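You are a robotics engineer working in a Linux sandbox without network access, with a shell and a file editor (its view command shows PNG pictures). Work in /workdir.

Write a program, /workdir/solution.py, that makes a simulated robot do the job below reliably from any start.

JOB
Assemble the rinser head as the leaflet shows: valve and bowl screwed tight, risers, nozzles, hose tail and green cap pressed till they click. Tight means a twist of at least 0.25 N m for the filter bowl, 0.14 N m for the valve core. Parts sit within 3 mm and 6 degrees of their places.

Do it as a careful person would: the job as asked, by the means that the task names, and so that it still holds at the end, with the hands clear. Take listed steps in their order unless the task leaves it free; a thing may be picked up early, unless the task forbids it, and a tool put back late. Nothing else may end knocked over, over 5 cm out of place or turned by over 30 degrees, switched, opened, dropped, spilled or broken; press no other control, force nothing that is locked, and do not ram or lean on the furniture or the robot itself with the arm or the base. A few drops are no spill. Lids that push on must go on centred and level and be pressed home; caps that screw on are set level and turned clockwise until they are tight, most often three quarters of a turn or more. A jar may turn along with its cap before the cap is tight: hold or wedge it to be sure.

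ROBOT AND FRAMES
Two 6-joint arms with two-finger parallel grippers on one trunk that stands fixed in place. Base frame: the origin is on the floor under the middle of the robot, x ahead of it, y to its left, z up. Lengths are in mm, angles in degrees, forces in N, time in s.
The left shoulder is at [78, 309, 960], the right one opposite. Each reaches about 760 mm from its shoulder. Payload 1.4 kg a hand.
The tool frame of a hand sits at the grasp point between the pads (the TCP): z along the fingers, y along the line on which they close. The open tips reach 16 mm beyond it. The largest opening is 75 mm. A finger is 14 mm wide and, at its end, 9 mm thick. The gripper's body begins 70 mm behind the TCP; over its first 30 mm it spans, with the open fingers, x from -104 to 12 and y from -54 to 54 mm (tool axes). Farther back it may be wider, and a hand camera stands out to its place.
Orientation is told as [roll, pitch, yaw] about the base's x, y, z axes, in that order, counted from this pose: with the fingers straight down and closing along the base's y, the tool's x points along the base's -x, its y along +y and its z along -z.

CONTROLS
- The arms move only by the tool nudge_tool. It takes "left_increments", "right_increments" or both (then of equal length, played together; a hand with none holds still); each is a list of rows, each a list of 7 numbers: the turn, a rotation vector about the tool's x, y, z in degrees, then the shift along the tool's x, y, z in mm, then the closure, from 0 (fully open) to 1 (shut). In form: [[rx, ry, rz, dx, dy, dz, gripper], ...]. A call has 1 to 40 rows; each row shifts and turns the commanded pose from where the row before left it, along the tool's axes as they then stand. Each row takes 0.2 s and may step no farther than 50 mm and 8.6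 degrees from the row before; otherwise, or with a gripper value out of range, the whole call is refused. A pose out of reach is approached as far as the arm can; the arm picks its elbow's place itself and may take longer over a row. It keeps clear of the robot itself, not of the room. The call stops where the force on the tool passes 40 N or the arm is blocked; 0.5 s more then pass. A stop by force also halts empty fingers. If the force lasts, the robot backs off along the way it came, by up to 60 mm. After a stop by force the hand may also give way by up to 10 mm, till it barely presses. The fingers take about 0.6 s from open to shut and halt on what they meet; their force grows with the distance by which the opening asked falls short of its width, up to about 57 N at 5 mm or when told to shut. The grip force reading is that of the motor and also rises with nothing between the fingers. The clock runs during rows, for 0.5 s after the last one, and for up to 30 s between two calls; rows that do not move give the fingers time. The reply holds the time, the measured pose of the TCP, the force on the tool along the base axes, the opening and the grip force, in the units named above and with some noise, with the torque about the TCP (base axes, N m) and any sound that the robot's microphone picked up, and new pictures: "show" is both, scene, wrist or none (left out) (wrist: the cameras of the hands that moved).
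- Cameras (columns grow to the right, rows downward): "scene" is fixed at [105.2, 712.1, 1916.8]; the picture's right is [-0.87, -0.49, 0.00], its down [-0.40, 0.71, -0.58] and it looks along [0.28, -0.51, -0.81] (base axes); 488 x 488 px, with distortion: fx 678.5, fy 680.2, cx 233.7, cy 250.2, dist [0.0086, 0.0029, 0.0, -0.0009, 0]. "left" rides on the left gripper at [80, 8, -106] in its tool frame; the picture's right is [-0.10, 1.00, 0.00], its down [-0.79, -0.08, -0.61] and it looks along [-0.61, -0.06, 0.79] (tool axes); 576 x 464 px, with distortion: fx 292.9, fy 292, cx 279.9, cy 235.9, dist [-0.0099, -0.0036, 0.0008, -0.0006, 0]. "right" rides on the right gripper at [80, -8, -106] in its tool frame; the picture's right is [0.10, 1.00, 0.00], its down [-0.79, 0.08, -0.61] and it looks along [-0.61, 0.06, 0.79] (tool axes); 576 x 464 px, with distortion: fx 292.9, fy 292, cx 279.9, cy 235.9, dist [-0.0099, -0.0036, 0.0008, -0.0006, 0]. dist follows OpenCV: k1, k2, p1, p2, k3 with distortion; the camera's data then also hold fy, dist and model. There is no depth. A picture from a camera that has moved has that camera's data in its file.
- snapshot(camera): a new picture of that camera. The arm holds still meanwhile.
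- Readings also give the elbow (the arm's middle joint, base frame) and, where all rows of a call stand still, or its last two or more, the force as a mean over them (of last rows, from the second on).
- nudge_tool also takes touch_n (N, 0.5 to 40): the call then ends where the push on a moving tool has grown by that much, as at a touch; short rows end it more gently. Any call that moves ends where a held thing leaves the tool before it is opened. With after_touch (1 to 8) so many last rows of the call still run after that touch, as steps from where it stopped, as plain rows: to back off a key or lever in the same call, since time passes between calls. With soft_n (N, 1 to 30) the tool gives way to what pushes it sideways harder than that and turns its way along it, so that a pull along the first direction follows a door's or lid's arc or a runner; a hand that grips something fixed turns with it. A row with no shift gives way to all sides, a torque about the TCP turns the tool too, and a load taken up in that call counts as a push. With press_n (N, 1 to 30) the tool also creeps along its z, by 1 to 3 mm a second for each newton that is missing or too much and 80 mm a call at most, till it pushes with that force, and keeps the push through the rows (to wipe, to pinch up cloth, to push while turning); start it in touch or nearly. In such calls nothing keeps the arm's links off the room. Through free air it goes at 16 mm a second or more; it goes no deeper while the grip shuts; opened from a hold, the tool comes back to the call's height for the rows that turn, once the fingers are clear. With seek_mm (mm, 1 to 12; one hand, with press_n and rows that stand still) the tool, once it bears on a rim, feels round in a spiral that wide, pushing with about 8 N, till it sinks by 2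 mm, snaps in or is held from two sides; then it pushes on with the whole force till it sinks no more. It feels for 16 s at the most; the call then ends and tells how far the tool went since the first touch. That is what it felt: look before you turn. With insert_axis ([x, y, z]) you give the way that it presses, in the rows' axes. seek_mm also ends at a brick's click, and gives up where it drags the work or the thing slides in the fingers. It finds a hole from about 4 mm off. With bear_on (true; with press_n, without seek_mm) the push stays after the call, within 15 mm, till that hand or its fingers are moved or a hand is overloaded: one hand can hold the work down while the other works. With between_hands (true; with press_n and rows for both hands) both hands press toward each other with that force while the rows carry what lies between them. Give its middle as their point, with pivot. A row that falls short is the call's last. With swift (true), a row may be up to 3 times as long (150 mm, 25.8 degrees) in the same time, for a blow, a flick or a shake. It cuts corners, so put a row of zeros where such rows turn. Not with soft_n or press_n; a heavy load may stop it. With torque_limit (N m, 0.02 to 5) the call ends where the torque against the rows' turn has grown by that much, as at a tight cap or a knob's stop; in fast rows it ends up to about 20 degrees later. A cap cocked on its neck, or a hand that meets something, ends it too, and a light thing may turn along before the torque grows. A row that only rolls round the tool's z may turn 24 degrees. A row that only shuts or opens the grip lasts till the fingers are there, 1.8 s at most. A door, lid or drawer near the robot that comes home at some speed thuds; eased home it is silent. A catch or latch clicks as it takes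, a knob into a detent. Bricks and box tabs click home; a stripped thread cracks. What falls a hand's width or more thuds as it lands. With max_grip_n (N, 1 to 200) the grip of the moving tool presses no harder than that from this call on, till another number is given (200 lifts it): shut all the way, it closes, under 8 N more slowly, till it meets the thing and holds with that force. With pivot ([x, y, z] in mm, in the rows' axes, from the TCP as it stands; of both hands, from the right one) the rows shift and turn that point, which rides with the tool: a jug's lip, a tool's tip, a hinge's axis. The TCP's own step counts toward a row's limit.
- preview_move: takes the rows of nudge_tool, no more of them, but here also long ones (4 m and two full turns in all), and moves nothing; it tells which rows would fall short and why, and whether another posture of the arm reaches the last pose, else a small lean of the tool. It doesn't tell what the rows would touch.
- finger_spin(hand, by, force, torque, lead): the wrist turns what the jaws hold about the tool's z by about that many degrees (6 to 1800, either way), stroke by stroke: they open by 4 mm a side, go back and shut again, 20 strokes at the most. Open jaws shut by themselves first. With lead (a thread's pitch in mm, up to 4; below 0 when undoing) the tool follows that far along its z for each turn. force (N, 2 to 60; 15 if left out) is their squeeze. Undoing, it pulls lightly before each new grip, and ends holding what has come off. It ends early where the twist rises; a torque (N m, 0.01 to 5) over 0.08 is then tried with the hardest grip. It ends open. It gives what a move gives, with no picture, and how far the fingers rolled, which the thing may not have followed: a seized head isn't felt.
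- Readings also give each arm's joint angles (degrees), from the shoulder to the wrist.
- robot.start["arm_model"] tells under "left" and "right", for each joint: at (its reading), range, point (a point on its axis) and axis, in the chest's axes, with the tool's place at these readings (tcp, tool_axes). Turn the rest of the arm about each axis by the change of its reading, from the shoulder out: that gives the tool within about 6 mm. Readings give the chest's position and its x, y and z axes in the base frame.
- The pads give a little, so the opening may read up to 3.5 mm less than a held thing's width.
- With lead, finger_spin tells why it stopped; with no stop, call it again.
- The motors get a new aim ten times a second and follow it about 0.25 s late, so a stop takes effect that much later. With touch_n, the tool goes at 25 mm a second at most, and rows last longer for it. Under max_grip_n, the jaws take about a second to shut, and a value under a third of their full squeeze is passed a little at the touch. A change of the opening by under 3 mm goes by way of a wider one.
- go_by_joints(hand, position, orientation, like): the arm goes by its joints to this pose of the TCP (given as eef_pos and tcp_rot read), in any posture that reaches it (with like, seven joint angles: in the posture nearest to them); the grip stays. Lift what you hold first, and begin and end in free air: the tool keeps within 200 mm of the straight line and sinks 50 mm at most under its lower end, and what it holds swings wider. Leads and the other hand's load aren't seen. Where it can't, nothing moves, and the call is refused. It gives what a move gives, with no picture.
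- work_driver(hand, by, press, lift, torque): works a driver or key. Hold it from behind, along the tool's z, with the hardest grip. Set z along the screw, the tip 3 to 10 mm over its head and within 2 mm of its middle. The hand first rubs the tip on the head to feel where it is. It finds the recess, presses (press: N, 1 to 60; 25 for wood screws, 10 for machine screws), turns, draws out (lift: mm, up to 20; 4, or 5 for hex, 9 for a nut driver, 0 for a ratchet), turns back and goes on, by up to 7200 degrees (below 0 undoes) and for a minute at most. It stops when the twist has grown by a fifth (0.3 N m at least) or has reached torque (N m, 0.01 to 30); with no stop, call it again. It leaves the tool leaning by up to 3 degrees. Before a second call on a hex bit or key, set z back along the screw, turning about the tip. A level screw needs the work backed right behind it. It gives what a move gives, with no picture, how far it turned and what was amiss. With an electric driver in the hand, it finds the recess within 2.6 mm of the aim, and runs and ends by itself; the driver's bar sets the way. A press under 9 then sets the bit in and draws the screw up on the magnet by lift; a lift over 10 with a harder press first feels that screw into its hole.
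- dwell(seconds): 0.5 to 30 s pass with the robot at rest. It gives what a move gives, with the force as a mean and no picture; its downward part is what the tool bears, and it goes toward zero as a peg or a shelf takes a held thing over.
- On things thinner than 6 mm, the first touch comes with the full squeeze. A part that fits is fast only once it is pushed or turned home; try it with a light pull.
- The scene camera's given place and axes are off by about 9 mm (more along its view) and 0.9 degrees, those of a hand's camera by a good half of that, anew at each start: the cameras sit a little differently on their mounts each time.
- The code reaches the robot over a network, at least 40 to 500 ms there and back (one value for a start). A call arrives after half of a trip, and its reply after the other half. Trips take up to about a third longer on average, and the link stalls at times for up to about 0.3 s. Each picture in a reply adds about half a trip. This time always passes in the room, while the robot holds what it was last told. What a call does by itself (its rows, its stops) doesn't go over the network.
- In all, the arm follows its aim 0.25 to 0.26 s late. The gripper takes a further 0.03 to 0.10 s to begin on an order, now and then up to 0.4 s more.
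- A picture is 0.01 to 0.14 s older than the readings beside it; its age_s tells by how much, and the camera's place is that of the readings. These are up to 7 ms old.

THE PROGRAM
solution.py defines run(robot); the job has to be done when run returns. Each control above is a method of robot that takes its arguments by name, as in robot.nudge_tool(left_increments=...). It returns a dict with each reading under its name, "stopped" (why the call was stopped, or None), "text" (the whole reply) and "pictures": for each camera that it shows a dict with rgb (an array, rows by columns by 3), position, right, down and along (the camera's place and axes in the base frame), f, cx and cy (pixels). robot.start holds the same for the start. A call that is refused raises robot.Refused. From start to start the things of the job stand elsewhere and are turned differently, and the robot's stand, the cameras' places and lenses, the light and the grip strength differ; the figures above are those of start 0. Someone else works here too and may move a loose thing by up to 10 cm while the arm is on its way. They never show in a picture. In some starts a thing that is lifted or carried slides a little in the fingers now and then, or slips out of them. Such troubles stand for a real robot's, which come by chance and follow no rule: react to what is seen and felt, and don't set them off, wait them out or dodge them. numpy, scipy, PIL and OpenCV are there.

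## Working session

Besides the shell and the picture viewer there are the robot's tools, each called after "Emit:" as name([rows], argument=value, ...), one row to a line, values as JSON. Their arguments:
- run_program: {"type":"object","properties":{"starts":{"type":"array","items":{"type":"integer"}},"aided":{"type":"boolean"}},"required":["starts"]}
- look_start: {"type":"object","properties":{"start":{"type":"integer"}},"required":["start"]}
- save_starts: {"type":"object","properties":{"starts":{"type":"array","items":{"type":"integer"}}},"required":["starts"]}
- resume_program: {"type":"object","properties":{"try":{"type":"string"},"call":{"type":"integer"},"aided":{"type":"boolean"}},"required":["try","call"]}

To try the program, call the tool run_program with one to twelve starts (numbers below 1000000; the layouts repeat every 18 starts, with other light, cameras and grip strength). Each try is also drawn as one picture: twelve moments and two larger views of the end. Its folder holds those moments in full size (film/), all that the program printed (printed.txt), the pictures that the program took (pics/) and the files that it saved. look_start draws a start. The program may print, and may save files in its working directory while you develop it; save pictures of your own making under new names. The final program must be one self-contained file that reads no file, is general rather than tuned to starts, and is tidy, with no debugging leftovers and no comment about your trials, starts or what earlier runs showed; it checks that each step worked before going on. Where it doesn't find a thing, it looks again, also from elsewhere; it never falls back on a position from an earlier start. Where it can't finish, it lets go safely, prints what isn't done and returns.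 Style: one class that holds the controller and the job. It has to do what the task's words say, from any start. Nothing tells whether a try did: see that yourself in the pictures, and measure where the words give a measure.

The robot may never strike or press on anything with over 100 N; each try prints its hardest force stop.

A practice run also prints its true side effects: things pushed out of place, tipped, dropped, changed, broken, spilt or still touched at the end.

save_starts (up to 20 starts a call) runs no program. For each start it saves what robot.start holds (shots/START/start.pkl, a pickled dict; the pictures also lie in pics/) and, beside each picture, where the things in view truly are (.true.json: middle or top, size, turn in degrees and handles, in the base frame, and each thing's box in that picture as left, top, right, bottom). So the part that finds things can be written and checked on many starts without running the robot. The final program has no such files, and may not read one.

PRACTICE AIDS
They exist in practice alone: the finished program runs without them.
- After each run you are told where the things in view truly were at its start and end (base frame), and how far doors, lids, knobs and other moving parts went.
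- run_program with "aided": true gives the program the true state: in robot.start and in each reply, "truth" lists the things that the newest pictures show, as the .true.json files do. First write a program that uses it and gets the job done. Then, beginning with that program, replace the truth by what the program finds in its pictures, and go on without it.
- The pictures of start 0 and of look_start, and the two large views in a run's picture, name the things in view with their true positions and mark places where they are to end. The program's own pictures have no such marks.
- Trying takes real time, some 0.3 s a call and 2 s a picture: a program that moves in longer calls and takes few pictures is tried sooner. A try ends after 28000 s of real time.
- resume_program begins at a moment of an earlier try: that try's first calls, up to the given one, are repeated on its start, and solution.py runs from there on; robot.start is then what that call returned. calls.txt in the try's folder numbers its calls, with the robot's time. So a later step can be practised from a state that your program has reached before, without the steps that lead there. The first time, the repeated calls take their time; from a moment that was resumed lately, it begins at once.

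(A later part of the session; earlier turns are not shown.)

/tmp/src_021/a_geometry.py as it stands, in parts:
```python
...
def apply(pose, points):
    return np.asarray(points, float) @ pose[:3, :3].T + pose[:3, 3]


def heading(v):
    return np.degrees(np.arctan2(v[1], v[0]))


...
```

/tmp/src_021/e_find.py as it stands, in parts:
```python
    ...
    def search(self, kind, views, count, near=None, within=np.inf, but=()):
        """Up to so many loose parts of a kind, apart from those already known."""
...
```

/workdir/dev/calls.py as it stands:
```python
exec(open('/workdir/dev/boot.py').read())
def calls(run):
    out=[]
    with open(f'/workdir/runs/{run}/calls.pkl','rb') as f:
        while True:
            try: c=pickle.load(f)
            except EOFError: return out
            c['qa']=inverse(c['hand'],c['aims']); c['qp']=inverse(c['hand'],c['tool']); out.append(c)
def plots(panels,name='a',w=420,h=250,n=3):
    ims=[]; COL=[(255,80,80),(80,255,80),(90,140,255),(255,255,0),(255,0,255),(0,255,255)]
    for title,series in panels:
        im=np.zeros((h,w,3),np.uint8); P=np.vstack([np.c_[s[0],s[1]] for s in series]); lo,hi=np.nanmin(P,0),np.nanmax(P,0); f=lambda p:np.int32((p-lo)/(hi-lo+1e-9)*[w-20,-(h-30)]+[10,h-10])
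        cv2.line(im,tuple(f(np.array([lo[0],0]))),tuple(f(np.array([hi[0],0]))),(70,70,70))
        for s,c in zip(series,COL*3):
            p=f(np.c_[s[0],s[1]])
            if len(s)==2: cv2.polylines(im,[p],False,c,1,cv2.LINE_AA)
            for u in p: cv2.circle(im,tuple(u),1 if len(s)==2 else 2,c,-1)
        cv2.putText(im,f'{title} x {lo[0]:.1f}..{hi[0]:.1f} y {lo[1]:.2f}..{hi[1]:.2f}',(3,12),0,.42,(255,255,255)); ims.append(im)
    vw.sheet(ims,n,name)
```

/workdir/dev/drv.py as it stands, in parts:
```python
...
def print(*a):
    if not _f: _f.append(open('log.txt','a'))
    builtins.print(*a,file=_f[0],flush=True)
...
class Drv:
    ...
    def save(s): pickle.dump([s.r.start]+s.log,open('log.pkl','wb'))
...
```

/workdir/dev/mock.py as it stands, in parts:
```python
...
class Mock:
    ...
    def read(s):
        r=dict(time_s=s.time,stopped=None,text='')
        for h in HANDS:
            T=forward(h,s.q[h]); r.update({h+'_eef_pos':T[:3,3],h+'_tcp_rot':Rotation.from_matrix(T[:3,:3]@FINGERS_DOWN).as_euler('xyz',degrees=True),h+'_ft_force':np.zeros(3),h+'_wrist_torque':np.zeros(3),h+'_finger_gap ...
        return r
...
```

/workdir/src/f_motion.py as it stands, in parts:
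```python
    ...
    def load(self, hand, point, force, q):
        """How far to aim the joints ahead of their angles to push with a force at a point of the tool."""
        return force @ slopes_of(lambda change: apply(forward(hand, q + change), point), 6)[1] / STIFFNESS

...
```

View /workdir/runs/026_start13/film.png

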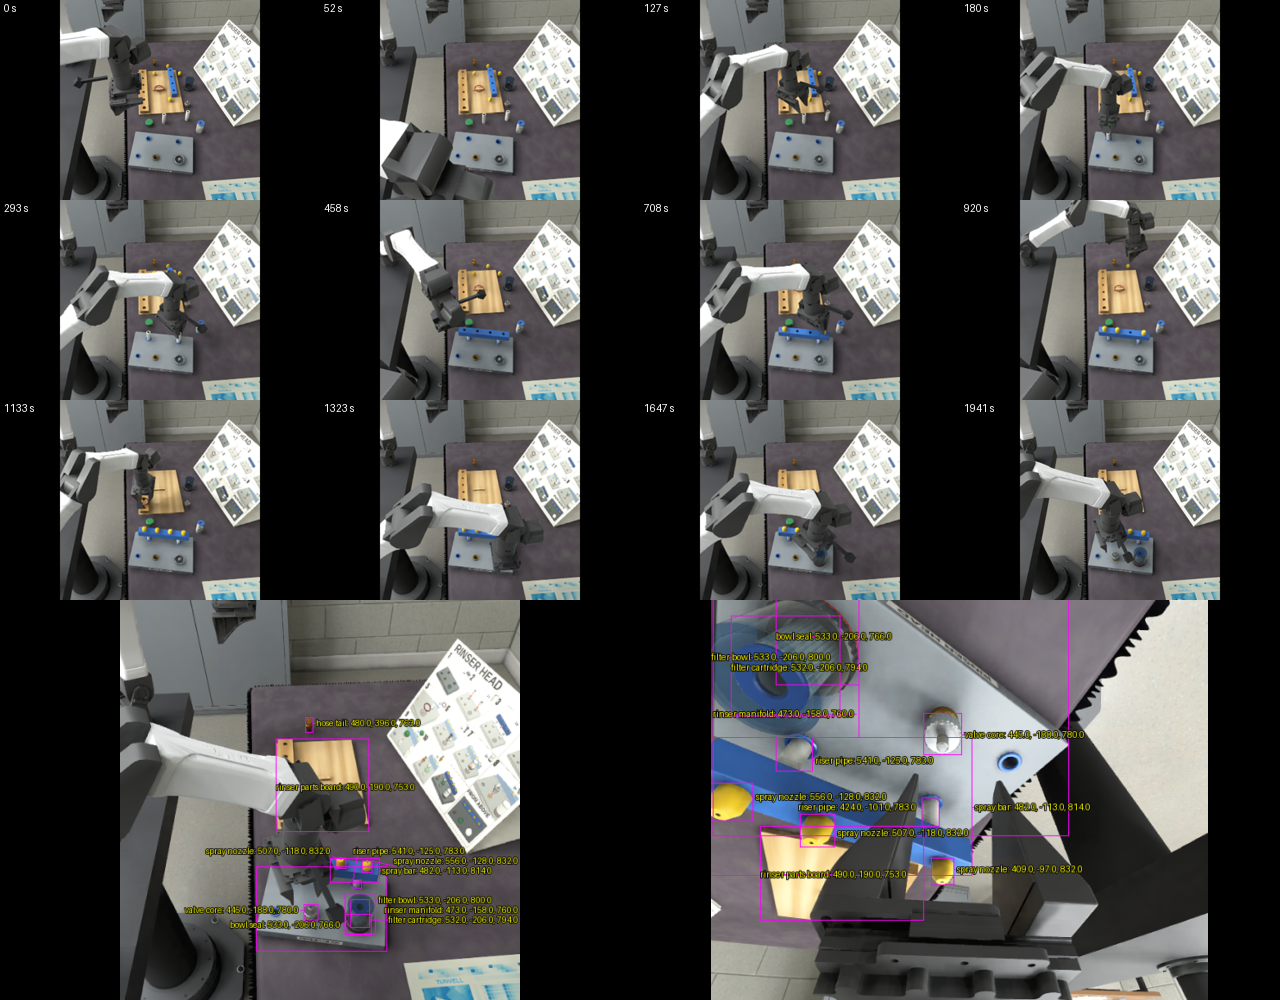

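```bash
cd /workdir; export OMP_NUM_THREADS=1 OPENBLAS_NUM_THREADS=1; cat > dev/touch.py <<'E'
"usage: touch.py RUN regex-of-chain [from to]: nearest fitted part points in the tool frame along calls"
exec(open('/workdir/dev/calls.py').read())
run=sys.argv[1]; C=calls(run); lo,hi=(int(a) for a in sys.argv[3:5])
ck=sorted(glob.glob(f'/workdir/cache/ck/{run}_*.pkl'),key=lambda f:int(f.split('_')[-2])); ck=[f for f in ck if int(f.split('_')[-2])<=lo][-1]
d=pickle.load(open(ck,'rb'))[0]; M=d['landmarks']['manifold'].pose
heard={int(m[0]):m[1] for m in re.findall(r'\[(\d+)\].*heard: (.*)',open(f'/workdir/runs/{run}/log.txt').read())}
for c in C:
    if lo<=c['n']<=hi and re.search(sys.argv[2],' '.join(c['chain'])):
        T=c['true']; out=[]
        for p in d['parts']:
            if p.seat is None or p.kind not in sys.argv[5].split(','): continue
            top=apply(inv(T),apply(p.pose,Z*HEIGHT[p.kind])); out.append((norm(top-[-60,0,-50]),p.kind[0],top.round()))
        out.sort(key=lambda o:o[0])
        print(c['n'],c['chain'][2][:6],'az %.0f'%heading(apply(inv(M),T[:3,3]+T[:3,0])-apply(inv(M),T[:3,3])),'tcp',apply(inv(M),T[:3,3]).round(),'F',c['F'],'Tz',c['T'][2],*[f'{o[1]}{o[2]}' for o in out[:2]],heard.get(c['n'],''))
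E
python3 dev/touch.py 026_start13 'stroke|tighten' 936 946 nozzle; python3 dev/touch.py 026_start0 'stroke' 905 925 nozzle;  python3 dev/touch.py 026_start8 'stroke' 925 953 nozzle | head -12
```

```text
936 approa az -37 tcp [-19. -35.  75.] F [1.4, 0.5, 1.0] Tz 0.04 n[-96. -31. -15.] n[-57. -61. -21.] 
937 approa az -37 tcp [-21. -36.  64.] F [1.0, -0.2, 0.9] Tz 0.03 n[-97. -33. -26.] n[-57. -63. -32.] 
938 approa az -36 tcp [-21. -35.  58.] F [0.3, 0.5, -0.2] Tz 0.02 n[-97. -34. -32.] n[-57. -63. -37.] 
941 tighte az -36 tcp [-21. -35.  53.] F [-0.9, -0.4, 0.9] Tz -0.03 n[-97. -34. -36.] n[-58. -64. -41.] 
942 stroke az -36 tcp [-22. -35.  53.] F [0.0, 1.4, 14.0] Tz -0.02 n[-97. -35. -37.] n[-57. -64. -42.] 
943 stroke az -64 tcp [-21. -34.  52.] F [-3.9, -3.6, 13.3] Tz 0.73 n[-79. -32. -40.] n[-101.   12.  -38.] pop, pop
944 tighte az -62 tcp [-21. -33.  53.] F [-1.6, -1.0, 0.8] Tz 0.31 n[-78. -34. -40.] n[-101.   11.  -37.] 
945 tighte az -62 tcp [-31. -35.  53.] F [-3.0, -1.0, 2.7] Tz 0.39 n[-98.   3. -36.] n[-75. -42. -41.] 
946 draw_b az -62 tcp [-31. -34. 107.] F [0.3, -0.7, -2.2] Tz 0.08 n[-90.   0.  17.] n[-66. -44.  13.] 
909 stroke az 160 tcp [-22. -35.  49.] F [0.0, -1.3, 12.0] Tz -0.04 n[-25.  92. -51.] n[-71. 109. -45.] 
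910 stroke az 128 tcp [-22. -35.  49.] F [0.7, -0.8, 12.7] Tz 0.0 n[ 26.  87. -58.] n[ 57.  48. -62.] 
911 stroke az 96 tcp [-22. -35.  49.] F [1.5, 1.2, 12.7] Tz 0.01 n[ 73.   6. -64.] n[ 67.  56. -64.] 
912 stroke az 64 tcp [-21. -35.  48.] F [0.7, 2.2, 12.8] Tz 0.02 n[ 63. -39. -64.] n[ 42. -84. -61.] 
913 stroke az 32 tcp [-21. -35.  48.] F [3.2, 2.6, 13.9] Tz 0.08 n[-10. -98. -54.] n[ 32. -71. -59.] 
914 stroke az 0 tcp [-20. -35.  49.] F [3.4, 1.7, 11.7] Tz 0.06 n[-61. -82. -46.] n[-12. -82. -53.] 
915 stroke az -32 tcp [-20. -36.  48.] F [2.2, 1.2, 11.9] Tz 0.07 n[-96. -41. -42.] n[-54. -67. -47.] 
916 stroke az -62 tcp [-21. -36.  49.] F [5.5, -0.2, 11.3] Tz 0.39 n[-80. -35. -44.] n[-104.    9.  -41.] pop, pop
926 stroke az 112 tcp [-23. -33.  48.] F [-1.9, -0.3, 11.3] Tz -0.04 n[ 56.  27. -73.] n[ 38.  74. -69.] 
927 stroke az 80 tcp [-22. -33.  48.] F [1.5, -0.2, 11.6] Tz 0.05 n[ 60. -17. -74.] n[ 52. -66. -71.] 
928 stroke az 49 tcp [-20. -34.  48.] F [0.9, 0.0, 9.7] Tz 0.01 n[ 40. -57. -68.] n[  8. -95. -59.] 
929 stroke az 17 tcp [-19. -35.  48.] F [1.7, 0.4, 10.7] Tz 0.0 n[-44. -94. -44.] n[  2. -80. -57.] 
930 stroke az -16 tcp [-19. -36.  48.] F [-0.4, 0.7, 8.6] Tz 0.02 n[-88. -64. -32.] n[-42. -78. -45.] 
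931 stroke az -48 tcp [-19. -37.  48.] F [-0.7, 0.1, 10.6] Tz 0.07 n[-78. -51. -36.] n[-110.  -14.  -27.] 
932 stroke az -79 tcp [-21. -40.  47.] F [0.0, 0.3, 13.2] Tz 0.05 n[-97. -12. -31.] n[-106.   37.  -29.] 
933 stroke az -112 tcp [-22. -39.  47.] F [-2.4, -0.5, 12.6] Tz 0.02 n[-90.  34. -34.] n[-108.  -12.  -29.] 
934 stroke az -116 tcp [-22. -39.  47.] F [-2.0, -0.3, 12.4] Tz 0.02 n[-88.  39. -34.] n[-109.   -6.  -29.] 
942 stroke az 112 tcp [-24. -34.  55.] F [0.9, 0.5, 15.5] Tz -0.01 n[ 58.  28. -67.] n[ 40.  74. -63.] 
943 stroke az 80 tcp [-21. -32.  55.] F [1.7, -0.4, 14.1] Tz 0.08 n[ 60. -17. -67.] n[ 52. -67. -64.] 
944 stroke az 48 tcp [-19. -32.  55.] F [1.5, 0.5, 14.9] Tz 0.04 n[ 38. -56. -62.] n[  6. -93. -52.] 
```

```bash
cd /workdir; python3 -c "
from PIL import Image
import glob
def crop(f,box,z): return Image.open(f).convert('RGB').crop(box).resize(((box[2]-box[0])*z,(box[3]-box[1])*z),Image.LANCZOS).point(lambda v:min(255,int(255*(v/255)**.55)))
a=crop('runs/026_start13/film/05_458s.png',(160,120,360,290),3)
b=crop('runs/026_start13/film/02_127s.png',(220,70,420,240),3)
im=Image.new('RGB',(1200,510)); im.paste(a,(0,0)); im.paste(b,(600,0)); im.save('v/a.png')"; ls runs/026_start13/pics | head -40 | tr '\n' ' '
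```

```text
000_left.json 000_left.png 000_right.json 000_right.png 000_scene.json 000_scene.png 008_left.json 008_left.png 012_left.json 012_left.png 016_left.json 016_left.png 020_left.json 020_left.png 024_left.json 024_left.png 027_left.json 027_left.png 031_left.json 031_left.png 038_right.json 038_right.png 042_right.json 042_right.png 046_right.json 046_right.png 050_right.json 050_right.png 054_right.json 054_right.png 057_right.json 057_right.png 061_right.json 061_right.png 068_right.json 068_right.png 079_right.json 079_right.png 082_right.json 082_right.png 
```

View /workdir/v/a.png

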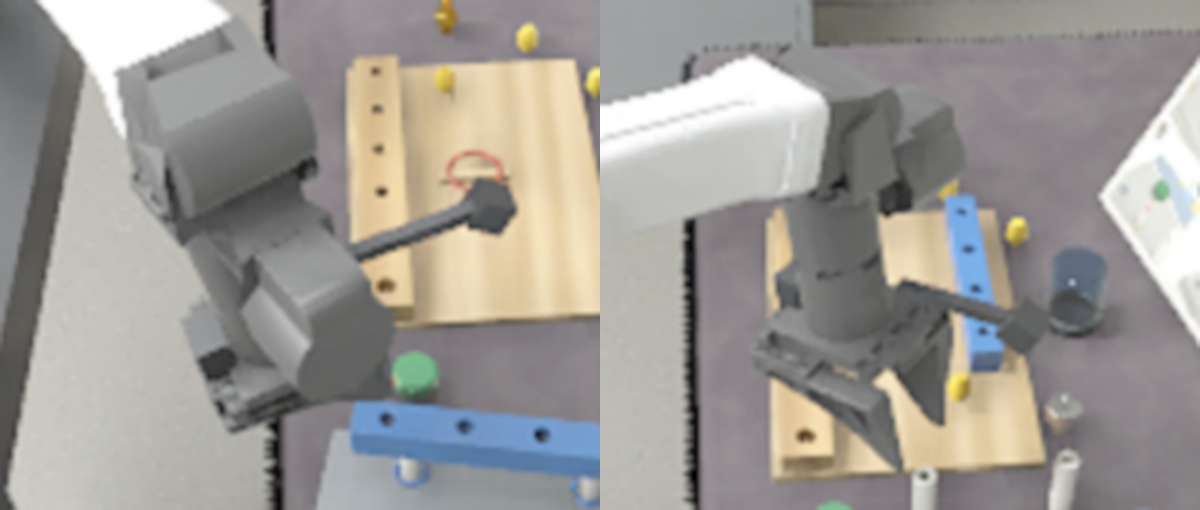

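```bash
cd /workdir; export OMP_NUM_THREADS=1 OPENBLAS_NUM_THREADS=1; for s in 0 16; do echo == $s; awk '/CHECKPOINT step 2/,/CHECKPOINT step 4/' runs/026_start$s/log.txt | grep -v 'bearings\|arrive\|## held\|## track' | cut -c1-200 | head -34; done; cat dev/tower.py
```

```text
== 0
CHECKPOINT step 2 call 216
MOVE nozzle right final 0 > 0 cost 7 t 360.0
  seat [ 0.2  0.4 -0.1]
  seat [ 0.2  0.6 -0.3]
[240] 398.6 drive<push r2  F=[0.4, -0.3, 4.0] g=15.3/57.4 heard: pop
[242] 400.5 drive<push r2  F=[0.8, -1.0, 7.8] g=15.2/56.9 heard: pop
[243] 401.4 drive<push r2  F=[-0.1, -0.5, 10.1] g=15.3/57.2 heard: snap
  TRY nozzle True n 2 [0.3 0.3 7.3] [0.  0.8 -1.6] low 4:[0.2 -0.2 -0.6] press 18.0 [-2.1 -0.4 -9.8] clicks 1
  ## FITTED nozzle err [-0.3 -0.9  0.7] tilt 0.0/0 yaw -169.0 [-74.8  46.3  52.9] rise -1.0 clicks 1
POKE nozzle -75.0 19
[261] 424.1 drive<lower r2  F=[0.5, -0.2, 2.0] g=0.1/41.3 heard: snap
[262] 425.1 drive<push r2  F=[3.8, -2.2, 7.3] g=0.1/41.8 heard: pop
   low 10:[1.6 -0.7 -5.9] press 18.0 [-0.9 -0.3 0.4] clicks 1 / 3
POKE riser 60.0 19
[281] 448.5 drive<lower r2  F=[0.8, -0.2, 2.1] g=0.0/43.4 heard: snap
   low 8:[0.8 -1.6 -5.8] press 18.0 [1.1 0.9 1.4] clicks 2 / 3
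POKE riser -60.0 19
[302] 471.5 drive<lower r2  F=[2.3, 0.6, 3.3] g=0.3/43.5 heard: snap
   low 10:[0.9 1. -7.5] press 5.5 [0.6 0.1 1.7] clicks 3 / 3
CHECKPOINT step 3 call 307
MOVE nozzle right final -0 > 0 cost 7 t 476.6
MOVE nozzle right final -0 > 0 cost 7 t 494.0
  seat [ 0.2  0.3 -0.1]
  seat [ 0.2  0.5 -0.1]
[343] 527.8 drive<lower r2  F=[1.6, 0.1, 3.7] g=16.4/56.7 heard: pop
[347] 531.7 drive<push r2  F=[0.4, 1.0, 9.7] g=16.4/56.7 heard: snap
  TRY nozzle True n 2 [0.4 -0.2 6.] [-0. -0.1 -1.1] low 4:[0.2 1.3 -1.1] press 18.0 [0.6 -0.4 -8.7] clicks 3
  ## FITTED nozzle err [-1.2  0.   0.7] tilt 0.0/0 yaw -177.0 [73.9 47.  52.9] rise -0.0 clicks 3
POKE nozzle 75.0 19
   low 12:[1.5 -1.1 -7.2] press 18.0 [0.5 -0.7 0.2] clicks 3 / 4
POKE riser 60.0 19
[387] 575.5 drive<push r2  F=[0.1, 0.5, 4.2] g=0.0/43.7 heard: snap
   low 8:[1.3 -0.1 -5.7] press 5.5 [0.6 0.5 2.1] clicks 4 / 4
CHECKPOINT step 4 call 391
== 16
CHECKPOINT step 2 call 298
MOVE nozzle right final -0 > 0 cost 9 t 571.4
  seat [-0.4 -0.4  0.1]
  seat [-0.2 -0.2 -0.1]
[325] 618.8 drive<lower r2  F=[2.0, 1.2, 3.1] g=16.1/60.0 heard: pop
[328] 622.5 drive<push r2  F=[-0.3, 1.3, 5.9] g=16.1/59.7 heard: snap
[330] 625.0 drive<push r2  F=[-1.9, 2.1, 11.9] g=16.1/59.7 heard: pop
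  TRY nozzle True n 2 [-0.3 0.  5.] [0.3 -0.1 2.1] low 8:[1.2 0.4 -5.4] press 18.0 [0.3 -0.4 -9.7] clicks 1
  ## FITTED nozzle err [-0.8  1.7  0.7] tilt 0.0/0 yaw 164.0 [-74.4  45.9  52.9] rise -0.6 clicks 1
POKE nozzle -75.0 19
[347] 654.6 drive<lower r2  F=[0.8, -0.1, 0.9] g=0.1/42.4 heard: snap
[348] 655.8 drive<push r2  F=[2.0, 1.2, 5.0] g=0.1/42.2 heard: pop
   low 10:[1.4  0.5 -10.5] press 18.0 [-0.1 -2.7 -1.1] clicks 1 / 3
POKE riser 60.0 19
[368] 687.6 drive<lower r2  F=[-0.1, 0.7, 1.8] g=0.0/46.9 heard: snap
[372] 692.5 drive<push r2  F=[0.4, 0.2, 12.4] g=0.0/46.4 heard: snap
   low 10:[1.1 0.9 -6.4] press 13.0 [-0.1 -0.4 2.] clicks 3 / 3
CHECKPOINT step 3 call 376
MOVE nozzle right final 15 > 15 cost 13 t 697.5
  seat [ 0.2  0.7 -0.1]
  seat [ 0.2  0.9 -0.1]
[401] 744.2 drive<lower r2  F=[0.5, -0.9, 3.1] g=16.1/60.4 heard: pop, pop
[403] 746.7 drive<push r2  F=[-2.9, -1.6, 5.4] g=16.1/60.2 heard: snap
[404] 747.9 drive<push r2  F=[1.8, -0.5, 10.5] g=16.1/59.8 heard: snap
  TRY nozzle True n 2 [0.1 0.9 5.1] [1.1 -0.7 3.4] low 10:[1.9 -0. -5.7] press 18.0 [0.4  3.9 -10.8] clicks 3
  ## FITTED nozzle err [0.5 0.9 0.7] tilt 0.0/0 yaw 45.0 [74.9 46.3 52.9] rise 0.2 clicks 3
POKE nozzle 75.0 19
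[423] 780.4 drive<push r2  F=[0.6, -3.2, 11.1] g=0.0/44.5 heard: pop
   low 4:[1.3 -0.4 0.1] press 18.0 [1.6 0.2 0.1] clicks 2 / 4
POKE riser 60.0 19
[439] 807.5 drive<push r2  F=[4.2, 0.6, 5.4] g=0.0/46.4 heard: snap
[442] 811.1 drive<push r2  F=[-2.9, 1.4, 12.2] g=0.0/46.3 heard: snap
   low 4:[2.3 1.9 -1.] press 13.0 [-1.4 4.6 1.9] clicks 4 / 4
CHECKPOINT step 4 call 446
"usage: tower.py RUN [regex]: true poses of the fitted parts in the manifold's frame at each saved shot"
exec(open('/workdir/dev/boot.py').read())
import re
def rel(truth,kinds):
    M=[t for t in truth if t['name']=='rinser manifold']
    if not M: return None
    P=inv(upright(M[0])); out=[]
    for t in truth:
        k=KIND.get(t['name'])
        if k in kinds:
            c=apply(P,np.array(t['centre']))-Z*(DECK+HEIGHT[k]/2)
            if abs(c[0])<125 and abs(c[1])<80: out.append(f"{k[:3]}({c[0]:.1f},{c[1]:.1f},{c[2]:.1f})t{t['tilt']:.0f}")
    return ' '.join(sorted(out))
for f in sorted(glob.glob(f'/workdir/runs/{sys.argv[1]}/my/*.pkl')):
    if re.search(sys.argv[2] if len(sys.argv)>2 else 'fitted',f):
        print(os.path.basename(f)[:-4],rel(pickle.load(open(f,'rb'))[-1],sys.argv[3].split(',') if len(sys.argv)>3 else('riser','bar','nozzle')))
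```

```bash
cd /workdir; export OMP_NUM_THREADS=1 OPENBLAS_NUM_THREADS=1; awk '/CHECKPOINT step 8/,0' runs/026_start8/log.txt | grep -v 'bearings\|arrive\|## held\|## track\|seat \[' | sed 's/drive<//; s/ g=[0-9./]*//' | cut -c1-120 | tr '\n' '|' | cut -c1-5200; echo; python3 dev/tower.py 026_start8 'fitted|held_tail' | tail -9
```

```text
CHECKPOINT step 8 call 710|MOVE bowl right final 0 > 0 cost 6 t 1296.0|  TRY bowl True n 2 [-0.9 0.  4.2] [1.2 1. 2.2] low 6:[-0.5 -2. -4.8] press 8.0 [0.3 -0.7 -2.5] clicks 6|  ## FITTED bowl err [-0.6 -1.5  0. ] tilt 0.0/0 yaw -162.0 [ 68.2 -35.6   7.4] rise 0.5 clicks 6|STROKE right 240 lean 0.0 [ 0.  0. 49.]|  stroke 236.0 off [ 1.2 -2.   0.1] calls 9 [] False|  stroke 472.0 off [ 0.5 -0.8 -0. ] calls 9 [] False|[778] 1442.6 tighten r32  F=[2.1, 0.8, -0.9] heard: pop|  stroke 708.0 off [ 0.6 -1.5 -1.4] calls 9 [] False|  stroke 944.0 off [-0.4  0.  -0.6] calls 14 [] False|  stroke 1096.0 off [-0.5  0.3 -1.4] calls 15 [0.33 0.49 0.59] True|POKE nozzle 25.0 19|[848] 1575.1 lower r2  F=[1.1, -0.6, 1.7] heard: snap|   low 8:[1. -0.2 -8.1] press 5.5 [0.7 -0.3 2.7] clicks 6 / 6|CHECKPOINT step 9 call 853|MOVE core right to [454. -68. 749.] -38 > -38 cost 17 t 1581.5|MOVE core right final 0 > 0 cost 7 t 1631.1|  TRY core True n 2 [-0.1 -0.8 8.1] [0.4 0.3 0.5] low 14:[-0.  2.4 -10.8] clicks 6|  ## FITTED core err [-0.2 -1.   0. ] tilt 0.0/0 yaw 165.0 [-22.4 -34.5  -4.6] rise 1.0 clicks 6|STROKE right 232 lean 15.0 [-2.85  0.   33.63]|  stroke 228.0 off [ 0.2  1.6 -3.4] calls 9 [] False|  stroke 456.0 off [ 0.6 -0.6  3.6] calls 9 [] False|[953] 1771.5 tighten r30  F=[-3.8, 0.7, -0.3] heard: pop, pop|  stroke 684.0 off [ 0.3  0.1 -2.1] calls 9 [] False|  stroke 912.0 off [ 0.1 -0.8 -2.3] calls 14 [] False|  stroke 1140.0 off [ 1.  -0.7 -0.6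] calls 20 [] False|  stroke 1268.0 off [ 1.7 -2.5  1.4] calls 13 [0.29 0.42] True|POKE nozzle 25.0 19|   low 6:[2.  0.4 -7.1] press 18.0 [-4.8 11.4 -61.2] clicks 4 / 6|POKE riser 60.0 19|POKE riser -60.0 19|[1091] 2006.6 push r2  F=[-4.1, -0.5, 6.2] heard: snap|   low 4:[2. 0.9 2.9] press 18.0 [-7.1 -1.1 -27.5] clicks 5 / 6|POKE nozzle -25.0 19|   low 4:[0.6 0.9 -0.2] press 18.0 [-1.1 10.8 -49.8] clicks 5 / 6|POKE nozzle 75.0 19|POKE nozzle -75.0 19|[1146] 2088.6 push r2  F=[-0.6, -0.2, 0.8] heard: pop|   low 6:[0.5 2.9 -6.1] press 18.0 [-13.2 -2.2 -27.9] clicks 4 / 6|POKE nozzle 25.0 29|POKE riser 60.0 29|POKE riser -60.0 29|[1203] 2172.4 push r2  F=[-0.5, -1.1, 7.7] heard: snap|   low 4:[3.3 -2.4 2.1] press 28.0 [-5.9 -2.3 -28.] clicks 5 / 6|POKE nozzle -25.0 29|   low 6:[-0.8 3. -8.] press 28.0 [-9.  5.2 -49.2] clicks 5 / 6|POKE nozzle 75.0 29|POKE nozzle -75.0 29|[1271] 2269.9 push r2  F=[-4.6, 0.2, 2.8] heard: pop|   low 14:[0.7 -1.3 -11.6] press 28.0 [-16.9 -2.3 -30.6] clicks 4 / 6|CHECKPOINT step 10 call 1283|MOVE cap right final 0 > 0 cost 7 t 2285.8|[1311] 2339.1 push r2  F=[-0.5, 0.2, 7.8] heard: snap|  TRY cap True n 4 [1. 0. 7.4] [-0.5 0.3 1.8] low 6:[0.9 -0.4 -2.7] press 18.0 [-0.1 0.2 -8.3] clicks 5|  ## FITTED cap err [-0.2 -1.  -1. ] tilt 0.0/0 yaw -91.0 [-22.4 -34.5  22.9] rise 1.9 clicks 5|POKE cap -22.0 19|   low 4:[2.6 1.8 0.] press 18.0 [-0.6 3.  3.6] clicks 5 / 7|POKE riser 60.0 19|POKE riser -60.0 19|[1367] 2421.0 push r2  F=[-3.7, -0.9, 7.3] heard: snap|   low 4:[2.9 2.2 -0.7] press 18.0 [-9.9 -1.4 -28.9] clicks 6 / 7|POKE nozzle 25.0 19|   low 4:[1.3 -1.4 -1.8] press 18.0 [3.1 10.4 -77.5] clicks 6 / 7|POKE nozzle -25.0 19|   low 6:[0.2 -0.4 -7.6] press 18.0 [-10.  3.6 -49.2] clicks 6 / 7|POKE nozzle 75.0 19|   low 8:[0.7 1.7 -6.4] press 18.0 [10.2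  5.6 -30.3] clicks 6 / 7|POKE nozzle -75.0 19|   low 10:[0. -2.9 -9.7] press 18.0 [-22.7 -0.2 -30.7] clicks 6 / 7|POKE cap -22.0 29|   low 10:[-0.2 -0.1 -4.7] press 28.0 [-0.4 2.7 3.] clicks 6 / 7|POKE riser 60.0 29|POKE riser -60.0 29|   low 4:[2.5 -3.  0.5] press 28.0 [-4.7 -1.6 -27.] clicks 6 / 7|POKE nozzle 25.0 29|   low 6:[-0.9 3.1 -7.5] press 28.0 [-5.2 18.3 -68.2] clicks 6 / 7|POKE nozzle -25.0 29|   low 4:[1.4 -2.1 -1.7] press 28.0 [-5.6  6.8 -49.5] clicks 6 / 7|POKE nozzle 75.0 29|POKE nozzle -75.0 29|[1600] 2758.4 push r2  F=[0.7, 0.1, 1.0] stopped in row 2 (right hand): the force on the tool passed its limit at 40 N (|   low 4:[0.6 -0.9 -1.2] press 28.0 [-26.5 -4.8 -46.] clicks 6 / 7|[1603] 2763.3 poke r9  F=[-0.3, -0.6, -0.9] heard: pop|CHECKPOINT step 11 call 1604|MOVE tail right final -30 > -30 cost 22 t 2764.3|SETBACK the fingers missed the tail | pick grip|MOVE tail right final -23 > -23 cost 18 t 2785.2|SETBACK the manifold is not where it was | fit enter line_up face_manifold|ABORT|cpu 212 rss 370|

0611_fitted_nozzle bar(0.6,46.3,35.4)t0 noz(-24.5,46.3,53.9)t1 noz(-74.9,46.5,53.9)t0 noz(25.8,46.2,53.9)t1 noz(75.2,46.2,53.9)t0 ris(-59.9,45.6,-12.6)t0 ris(60.1,46.0,-12.6)t0
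0645_fitted_seal bar(0.6,46.3,35.4)t0 noz(-24.5,46.3,53.9)t1 noz(25.8,46.2,53.9)t1 noz(75.2,46.2,53.9)t0 ris(-59.9,45.6,-12.6)t0 ris(60.1,46.0,-12.6)t0
0709_fitted_cartridge bar(0.6,46.3,35.4)t0 noz(-24.5,46.3,53.9)t1 noz(25.8,46.2,53.9)t1 noz(75.2,46.2,53.9)t0 ris(-59.9,45.6,-12.6)t0 ris(60.1,46.0,-12.6)t0
0742_fitted_bowl bar(0.6,46.3,35.4)t0 noz(-24.5,46.3,53.9)t1 noz(25.8,46.2,53.9)t1 noz(75.2,46.2,53.9)t0 ris(-59.9,45.6,-12.6)t0 ris(60.1,46.0,-12.6)t0
0916_fitted_core bar(-0.3,46.4,35.4)t0 noz(-25.5,46.5,53.9)t0 noz(-75.9,46.6,53.9)t0 noz(23.8,46.4,53.9)t1 noz(74.2,46.3,53.9)t0 ris(-59.9,45.6,-12.6)t0 ris(60.1,46.0,-12.6)t0
1318_fitted_cap bar(1.4,60.3,-0.6)t90 noz(-48.3,0.9,-0.1)t90 noz(-8.4,30.2,-0.1)t91 noz(31.6,60.6,-0.1)t90 ris(-60.8,46.8,-11.6)t0 ris(60.1,46.0,-11.6)t0
1625_held_tail bar(1.4,60.3,-0.6)t90 noz(-47.1,1.8,-0.1)t90 noz(-7.4,30.1,-0.1)t91 noz(32.7,61.5,-0.1)t90 ris(-59.9,45.6,-11.6)t0 ris(60.1,46.0,-12.6)t0
1628_held_tail bar(1.4,60.3,-0.6)t90 noz(-47.1,1.8,-0.1)t90 noz(-7.4,30.1,-0.1)t91 noz(32.7,61.5,-0.1)t90 ris(-59.9,45.6,-11.6)t0 ris(60.1,46.0,-12.6)t0
1631_held_tail bar(1.4,60.3,-0.6)t90 noz(-47.1,1.8,-0.1)t90 noz(-7.4,30.1,-0.1)t91 noz(32.7,61.5,-0.1)t90 ris(-59.9,45.6,-11.6)t0 ris(60.1,46.0,-12.6)t0
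```

```bash
cd /workdir; export OMP_NUM_THREADS=1 OPENBLAS_NUM_THREADS=1; cat > dev/met.py <<'E'
exec(open('/workdir/dev/calls.py').read())
for run in sys.argv[1:]:
    C={c['n']:c for c in calls(run)}; L=open(f'/workdir/runs/{run}/log.txt').read().split('\n'); seen=0
    ns=sorted(C); groups=[]
    for n in ns:
        c=C[n]
        if 'arrive' in c['chain']:
            if groups and groups[-1][-1]==n-1: groups[-1].append(n)
            else: groups.append([n])
    for g in groups:
        nxt=C.get(g[-1]+1)
        if nxt and 'grip' in nxt['chain']: continue
        seen+=1
        if seen>2: break
        c=C[g[0]]; T=c['true']; print(run,g[0],c['hand'],'lean %.0f'%(np.degrees(np.arccos(-T[2,2]))*np.sign(T[2,0])),'tip %.0f'%np.degrees(np.arcsin(T[2,1])),'q',c['q'].round(),'tcp',T[:3,3].round(1))
        for n in range(g[0]-2,g[-1]+1):
            c=C[n]; print('   ',n,(c['true'][:3,3]-T[:3,3]).round(1),'aim',(c['aims'][-1][:3,3]-c['tool'][:3,3]).round(1),'F',c['F'],'T',c['T'])
E
python3 dev/met.py 026_start0 026_start9 026_start8 026_start16 026_start6 | cut -c1-150 | awk '/^026/{n=0} {n++; if(n<=1||n>=3&&n<=7)print}'
```

```text
026_start0 315 right lean -0 tip 0 q [29. 64. 55. 57. 90. -2.] tcp [473.  -81.1 765.1]
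    314 [-4.5 -1.9  2. ] aim [ 1.2 -0.3 -1.4] F [0.1, 0.1, 0.6] T [0.0, 0.02, -0.02]
    315 [0. 0. 0.] aim [-1.3 -1.9 -3.7] F [0.5, 0.9, 0.4] T [0.0, 0.05, 0.03]
    316 [-1.3 -1.6  0.3] aim [2.3 0.5 1.5] F [-1.8, -0.6, 0.1] T [-0.01, -0.02, -0.01]
    317 [1.  0.1 4.5] aim [ 0.9 -0.4 -1.3] F [-2.2, -0.9, -0.4] T [0.01, -0.02, 0.04]
    318 [-2.9 -2.2 -5.3] aim [ 1.1 -0.3  1.5] F [1.7, 0.5, -0.6] T [0.0, 0.04, 0.03]
026_start0 680 right lean -37 tip 1 q [ 22.  72.  40.  29.  77. -17.] tcp [644.9 -48.7 784.6]
    679 [-0.9 -2.4  4.2] aim [ 0.8 -0.2 -0.9] F [1.5, 0.0, 0.5] T [-0.03, 0.05, 0.05]
    680 [0. 0. 0.] aim [-0.5  0.7 -1. ] F [2.0, 0.9, -0.1] T [-0.04, -0.03, 0.01]
    681 [-0.2 -1.2  0.6] aim [ 2.9 -0.1  5.1] F [-0.7, 1.0, 0.4] T [-0.01, -0.01, -0.01]
    682 [ 3.9  0.5 12.8] aim [ 0.1 -1.1 -3.5] F [-3.6, -1.2, 0.4] T [-0.02, -0.03, 0.01]
    683 [ 0.3 -1.1 -1.8] aim [ 0.5 -0.7  3.2] F [4.1, 1.6, 0.4] T [0.0, 0.04, 0.03]
026_start9 152 left lean 30 tip -0 q [ 53.  75.  45.  64. 118. -82.] tcp [456.7 -25.6 763.1]
    151 [-1.   0.3  3.5] aim [ 0.1  1.9 -2.7] F [0.3, -1.3, -0.3] T [-0.02, 0.04, 0.02]
    152 [0. 0. 0.] aim [-0.9  4.9 -7.2] F [0.2, -3.4, 3.4] T [-0.11, 0.02, -0.08]
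    153 [-0.3 -0.2  0.2] aim [-1.7  6.7 -9.6] F [1.0, -4.7, 2.6] T [0.0, 0.2, 0.07]
    154 [-0.   1.   0.9] aim [-1.7  5.1 -7.1] F [1.4, -4.3, 2.6] T [-0.02, 0.21, 0.09]
026_start9 162 left lean 30 tip -1 q [ 54.  74.  46.  64. 118. -82.] tcp [453.6 -24.1 763.1]
    161 [-0.7  0.5 -0.2] aim [ 1.2  2.2 -2.6] F [-0.2, -1.7, 1.1] T [-0.1, 0.05, -0.03]
    162 [0. 0. 0.] aim [ 2.3  4.1 -8.1] F [-0.6, -2.8, 4.1] T [-0.16, 0.07, -0.09]
    163 [ 1.6 -1.5  0.4] aim [ 0.3  3.2 -8.5] F [0.6, -0.5, 2.8] T [-0.06, 0.07, -0.03]
    164 [ 1.5 -1.8  0.8] aim [ -0.3   3.8 -10. ] F [0.8, -1.9, 2.3] T [0.02, 0.13, 0.0]
026_start8 146 left lean -30 tip 1 q [ 18.  76.  31.  53. 110.  32.] tcp [615.4 152.7 771.9]
    145 [ 6.6 -2.2  2.3] aim [-0.9  0.9 -3.3] F [-2.0, 0.7, 0.3] T [-0.04, 0.02, -0.01]
    146 [0. 0. 0.] aim [-1.4  0.8 -2.1] F [-4.1, 1.7, -0.5] T [0.0, -0.02, 0.0]
    147 [-0.6  0.1  1.5] aim [-2.5  1.2 -3.9] F [-1.7, 0.6, 1.2] T [0.02, 0.01, -0.02]
    148 [-1.   0.2  1.5] aim [-0.7  0.6  1. ] F [0.1, -0.1, 1.1] T [-0.02, -0.02, 0.0]
026_start8 156 left lean -34 tip -1 q [15. 65. 50. 35. 95.  5.] tcp [624.9 150.  793.8]
    155 [1.7 2.  7.3] aim [-2.9  2.1 -9.2] F [1.7, -0.7, 0.6] T [-0.02, 0.02, 0.01]
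    156 [0. 0. 0.] aim [-2.7  0.2 -7.7] F [0.3, 0.3, 0.5] T [0.0, 0.05, 0.02]
    157 [ 1.1  2.  -1.2] aim [-0.7  1.2 -4.1] F [1.2, -0.5, 1.0] T [0.0, 0.07, -0.01]
    158 [ 1.2  0.8 -1.7] aim [-1.1 -0.5 -2.9] F [0.6, 0.6, 0.1] T [0.01, 0.01, 0.01]
026_start16 727 left lean -35 tip 0 q [16. 74. 37. 30. 89. -5.] tcp [673.1 125.  774.1]
    726 [ 9.6 -2.6 27.4] aim [ 1.4  0.1 -4.3] F [-2.6, 1.1, 0.2] T [-0.02, 0.01, -0.02]
    727 [0. 0. 0.] aim [ 5.4 -0.9 12.3] F [3.5, -1.4, -0.2] T [0.05, 0.03, 0.01]
    728 [10.4 -2.8 22. ] aim [-0.1  0.8 -2. ] F [-3.2, 0.8, -0.5] T [-0.04, -0.05, 0.01]
    729 [ 2.  -0.6 12.4] aim [2.9 0.2 4.2] F [-1.8, 0.9, 0.4] T [-0.03, 0.01, -0.01]
    730 [15.2 -3.6 28.6] aim [0.8 0.1 1.3] F [-3.4, 0.8, 0.2] T [0.0, -0.03, 0.03]
026_start6 476 left lean -19 tip -10 q [ 34.  66.  48.  65.  72. -55.] tcp [454.8   8.6 778.9]
    475 [0.8 0.8 0.2] aim [ -2.7   0.8 -10.6] F [3.4, -2.7, 4.3] T [0.02, 0.08, -0.03]
    476 [0. 0. 0.] aim [ -1.9   0.4 -16.5] F [2.0, -0.3, 5.9] T [0.04, 0.11, -0.04]
    477 [-0.1  0.   0.3] aim [  1.8  -2.2 -12.2] F [0.3, -0.2, 3.9] T [0.08, 0.11, -0.05]
    478 [0.5 0.7 0.5] aim [ 3.1 -3.1 -7. ] F [1.6, 0.3, 4.0] T [0.06, 0.08, -0.01]
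026_start6 486 left lean -7 tip 1 q [ 39.  60.  58.  56.  85. -51.] tcp [452.2   6.1 782.8]
    485 [-0.4 -1.2  0.1] aim [  1.1   2.2 -10.8] F [2.0, -3.0, 5.2] T [0.02, 0.19, 0.0]
    486 [0. 0. 0.] aim [  3.    1.  -15.8] F [-0.8, -0.2, 6.1] T [0.0, 0.2, -0.02]
    487 [0.2 0.3 0.5] aim [  3.1   1.3 -12.3] F [1.4, -1.8, 6.5] T [0.0, 0.25, -0.02]
    488 [0.4 0.4 1.1] aim [ 5.   0.  -6.4] F [0.3, -1.2, 3.6] T [0.01, 0.11, 0.0]
```

```bash
cd /workdir; export OMP_NUM_THREADS=1 OPENBLAS_NUM_THREADS=1; f() { grep -v 'bearings\|seat \[' | sed 's/drive<//; s/ g=[0-9./]*//; s/  */ /g' | cut -c1-150; }; awk '/CHECKPOINT step 4/,/CHECKPOINT step 5/' runs/026_start6/log.txt | f | head -42; echo; awk '/CHECKPOINT step 4/,/CHECKPOINT step 5/' runs/026_start0/log.txt | f | head -12;  awk '/CHECKPOINT step 6/,0' runs/026_start6/log.txt | f | head -22
```

```text
CHECKPOINT step 4 call 436
MOVE nozzle right to [454. -1. 758.] -12 > -8 cost 66 t 655.8
 ## track nozzle err [ 1. 0.9 -0.2] tilt 90.0/90 yaw -90.0 [ 5.8 3.4 -0. ] same
 arrive 5 [0.6 -0.1 0.8]
 ## held nozzle err [2.1 0.5 0.5] tilt 89.3/89 yaw -88.0 d [0. 0. 0.2 0.4] q 0.61 s 1.39
 ## held nozzle err [-1.3 3.9 -0.7] tilt 89.6/90 yaw 0.0 d [ 0.1 0. 0. -0.2] q 0.66 s 1.36
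MOVE nozzle left to [454. -0. 758.] -10 > -10 cost 66 t 695.5
 ## track nozzle err [ 2.9 -2.3 0.3] tilt 90.0/90 yaw 2.0 [ 1.1 -7.5 0.2] OTHER
MOVE nozzle left to [466. 12. 758.] -18 > -15 cost 57 t 709.3
 ## track nozzle err [ 3.2 -2.1 0.1] tilt 90.0/90 yaw 2.0 [ 0.3 0.2 -0.2] same
SETBACK the left hand's fingers met something | pick arrive arrive
MOVE nozzle left to [466. 12. 758.] -8 > -8 cost 56 t 726.8
 ## track nozzle err [ 3.4 -2.2 -0.1] tilt 90.0/90 yaw 2.0 [ 0.2 -0.1 -0.2] same
SETBACK the left hand's fingers met something | pick arrive arrive
MOVE nozzle left to [466. 12. 758.] -8 > -8 cost 56 t 741.7
 ## track nozzle err [-0.3 0.3 0.1] tilt 90.0/90 yaw 1.0 [-4.7 2.5 0.1] same
 MISS [ 0.19 -0.38 -12.03] q [ 38.8 59.8 58.5 56. 83.1 -52.4] post [ 38.92 61.86 57.27 55.89 83.4 -52.08] F [1.9, -2.5, 7.4]
SETBACK the left hand met something | pick arrive arrive approach learn learn
MOVE nozzle left to [454. -0. 758.] -10 > -10 cost 66 t 754.4
 ## track nozzle err [-0.9 -1. 0.3] tilt 90.0/90 yaw 1.0 [-0.6 -1.2 0.2] same
 arrive 2 [-0.2 0.2 0.8]
 ## held nozzle err [-1.1 -1. -0.5] tilt 90.2/90 yaw 1.0 d [0.1 0.1 0.3 0. ] q 0.40 s 1.22
 ## held nozzle err [ 1.1 -2.2 -1.3] tilt 89.7/89 yaw 3.0 d [-1. -0.1 1.7 -0.1] q 0.54 s 1.37
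MOVE nozzle left to [466. 12. 758.] -8 > -8 cost 56 t 789.6
 ## track nozzle err [-0.3 -0.2 -0.3] tilt 90.0/90 yaw -2.0 [-0.3 1.3 -0.4] same
 arrive 4 [0.9 -0.9 1.2]
 ## held nozzle err [-0.8 0.5 -0.2] tilt 89.0/89 yaw 2.0 d [-1.1 -0.1 0.1 0.4] q 0.81 s 1.34
 ## held nozzle err [-0.3 -2. -0.2] tilt 90.5/91 yaw 82.0 d [ 0.1 0.1 -0.1 -0.1] q 0.80 s 1.65
MOVE nozzle left to [454. -52. 740.] -53 > 38 cost 47 t 831.2
 ## track nozzle err [ 6.7 -1.8 -0.6] tilt 90.0/90 yaw 89.0 [ 8.3 -1.2 -0.7] OTHER
MOVE nozzle left to [454. -52. 740.] -53 > 38 cost 44 t 837.7
 ## track nozzle err [12.8 -0.7 0.9] tilt 90.0/90 yaw 89.0 [6.1 1.1 1.5] same
 arrive 7 [-1.9 2.3 -1.]
 ## held nozzle err [ 4.6 -0. 1. ] tilt 80.6/82 yaw 99.0 d [ -0.8 -0.2 -11.4 8. ] q 1.00 s 0.99
 ## held nozzle err [-1. -2. -0.] tilt 0.2/0 yaw -49.0 d [-0.1 0. -0. -0.3] q 0.71 s 1.28
MOVE nozzle right final 0 > 0 cost 7 t 882.1
 ## track nozzle err [-0.3 -0.3 -0.6] tilt 0.0/0 yaw -48.0 [ 1.2 0.6 -0.1] same
 arrive 1 [-0.3 -0.1 0.5]
 ## held nozzle err [ 0.5 -1.2 -0.4] tilt 1.4/1 yaw -48.0 d [-0.3 0. 0. -0.3] q 0.82 s 1.73
 ## held nozzle err [-0.6 -0.2 -0.1] tilt 0.7/1 yaw -49.0 [-26.2 47.5 79.9] d [ 0.1 -0.1 -0.2 0.2] q 0.81 s 1.73
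 ## held nozzle err [-0.3 0.9 0.7] tilt 0.3/1 yaw -48.0 [-26.2 46.5 71.9] d [-0. 0. 0. -0.2] q 0.84 s 1.76
[609] 936.4 push r2 F=[1.5, 0.4, 10.4] heard: snap

CHECKPOINT step 4 call 391
MOVE nozzle right final -0 > 0 cost 10 t 579.5
 ## track nozzle err [-2.2 1.7 7.4] tilt 0.0/0 yaw -9.0 [-1.3 2.8 0.2] same
 arrive 1 [-0.6 0.2 1.]
SETBACK the fingers missed the nozzle | pick grip
MOVE nozzle right final 0 > 0 cost 10 t 594.6
 ## track nozzle err [-24.2 -37.3 11.4] tilt 0.0/90 yaw 25.0 [0. 0. 0.] LOST
 ## GAP nozzle err [-24.2 -37.3 11.4] tilt 0.0/90 yaw 25.0 
LOOKFOR nozzle [438.84 74.67 769.44]
 ## found nozzle err [ 2.3 -0.4 -0.3] tilt 90.0/90 yaw 25.0 
MOVE nozzle left to [454. -60. 740.] -23 > -23 cost 15 t 616.1
 ## track nozzle err [-0.8 -2. -0.9] tilt 0.0/0 yaw -125.0 [-1.1 -1.5 -0.6] same
CHECKPOINT step 6 call 710
MOVE seal left to [412. 30. 766.] -0 > 0 cost 15 t 1097.5
 ## track seal err [4.1 1.2 0.7] tilt 0.0/0 yaw -91.0 [-0. 0. 0.3] same
 arrive 2 [1.2 0.1 -0.]
 ## held seal err [2.6 1.6 0.3] tilt 1.7/2 yaw -91.0 d [-0.4 -0. -0.4 -0.2] q 0.84 s 1.79
 ## held seal err [-0.6 -1.7 0.2] tilt 0.1/1 yaw -159.0 d [-0.2 -0.1 0.2 0.1] q 0.87 s 1.60
MOVE seal right final 0 > 0 cost 8 t 1136.9
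 ## track seal err [ 5. -1.2 0.3] tilt 0.0/0 yaw -160.0 [6.5 1.1 0.6] same
 arrive 1 [-1.1 0.5 0.2]
SETBACK the fingers missed the seal | pick grip
MOVE seal right final -0 > 0 cost 11 t 1157.8
 ## track seal err [-29. 5.8 7.3] tilt 0.0/154 yaw -37.0 [0. 0. 0.] LOST
 ## GAP seal err [-29. 5.8 7.3] tilt 0.0/154 yaw -37.0 
LOOKFOR seal [418.97 31.76 768.25]
LOOKFOR seal None
SETBACK a seal is nowhere to be seen | 
ABORT
cpu 173 rss 270
```

```bash
cd /workdir; export OMP_NUM_THREADS=1 OPENBLAS_NUM_THREADS=1; python3 - <<'E'
import re,glob,numpy as np
rows=[]
for d in sorted(glob.glob('runs/026_*')):
    L=open(d+'/log.txt').read().split('\n')
    for i,l in enumerate(L):
        if '## track' in l and 'LOST' not in l:
            b=L[i-1]; m=L[i-2]
            v=lambda s:np.array(s.split(),float)
            e=v(re.findall(r'err \[(.*?)\]',l)[0]); 
            if 'bearings' not in b: continue
            bb=v(re.findall(r'\[(.*?)\]',b)[0])
            rows.append((np.linalg.norm(e),d[9:],m[5:60],b.split()[1],bb,e))
print(len(rows),'median',np.median([r[0] for r in rows]),'bearings ok',np.mean([r[3]=='True' for r in rows]))
for r in sorted(rows,key=lambda r:-r[0])[:22]: print(r[1],re.sub(r'to \[.*?\]','to',r[2]).split('cost')[0],r[3],r[4],'err',r[5])
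B=np.array([r[4] for r in rows if r[3]=='True']); E=np.array([r[5] for r in rows if r[3]=='True'])
print('rms bearings',np.sqrt((B**2).mean(0)),'rms err',np.sqrt((E**2).mean(0)),'rms err without',np.sqrt(((E-B)**2).mean(0)))
E
cat dev/mysheet.py
```

```text
148 median 1.9569568543898408 bearings ok 0.8243243243243243
start6 nozzle left to -53 > 38  True [4.8 0.4 1.4] err [12.8 -0.7  0.9]
start6 nozzle left to -53 > 38  True [ 8.   2.3 -0.2] err [11.4 -0.1 -0.2]
start8 riser left to -30 > -30  False [0. 0. 0.] err [ 8.8 -4.7 -1. ]
start0 nozzle right final -0 > 0  True [-0.3 -3.6 -2.1] err [-2.2  1.7  7.4]
start6 nozzle left to -53 > 38  True [ 7.8 -0.2 -0.3] err [ 6.7 -1.8 -0.6]
start6 nozzle right final -0 > 0  True [-4.6 -4.1 -0.6] err [-5.1 -2.5 -0.4]
start8 riser left to -32 > -30  False [0. 0. 0.] err [ 4.4 -3.4 -0.7]
start8 riser left to -32 > -30  False [0. 0. 0.] err [ 4.8 -2.5 -0. ]
start6 seal right final 0 > 0  True [ 6.9 -2.6 -1.5] err [ 5.  -1.2  0.3]
start0 bowl right to -37 > -38  False [0. 0. 0.] err [2.4 4.  0.7]
start8 nozzle left to -15 > -15  True [-4.9  2.  -1.6] err [ 3.7 -2.2 -1.4]
start16 bowl right final 8 > 8  True [ 0.6 -3.5 -1.2] err [-4.   0.5 -1.9]
start8 riser left to -32 > -30  False [0. 0. 0.] err [ 2.9 -3.2 -0.3]
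start6 seal left to -0 > 0  True [4.4 1.7 1.5] err [4.1 1.2 0.7]
start16 nozzle left to 0 > 0  True [-1.8  0.5  1.1] err [-4.3  0.2 -0.3]
start8 nozzle left to -23 > -23  True [0.7 0.3 1.2] err [ 3.6 -2.1 -1.1]
start6 nozzle left to -8 > -8  True [ 3.8 -1.7  0.7] err [ 3.4 -2.2 -0.1]
start6 nozzle left to -18 > -15  True [ 3.8 -1.5  0.2] err [ 3.2 -2.1  0.1]
start4 core right final -23 > -23  False [0. 0. 0.] err [-3.1  2.2 -0. ]
start16 seal right final 15 > 15  True [ 1.9 -4.1 -2. ] err [-3.7 -0.3  0.6]
start6 nozzle left to -10 > -10  True [ 3.3 -1.  -0.4] err [ 2.9 -2.3  0.3]
start16 riser left to -30 > -30  False [0. 0. 0.] err [-2.  -3.  -0.7]
rms bearings [2.35023543 2.33854025 1.09207278] rms err [2.45417009 1.18577636 0.94946059] rms err without [2.32149613 2.29441589 1.41119645]
"usage: mysheet.py RUN pattern [n] : sheet of crops of my shots, with and without overlay"
exec(open('/workdir/dev/boot.py').read())
import re
def sheet_of(files,name,w=130,z=2.4,n=4,plain=True):
    ims=[]
    for f in files:
        v,things=load_shot(f); k,P=things[0]; c=apply(P,Z*HEIGHT[k]/2); lab=f.split('/')[-3][-7:]+' '+os.path.basename(f)[:-4]
        if plain: ims.append(overlay(v,[],z,(c,w),1.3,lab))
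        ims.append(overlay(v,things,z,(c,w),1.3,None if plain else lab))
    vw.sheet(ims,n,name)
if __name__=='__main__':
    a=sys.argv[1:]; files=[f for f in sorted(glob.glob(f'/workdir/runs/{a[0]}/my/*.pkl')) if re.search(a[1],f)][:int(a[2]) if len(a)>2 else 6]
    sheet_of(files,'a',*( [int(a[3]),312/int(a[3])] if len(a)>3 else []))
```

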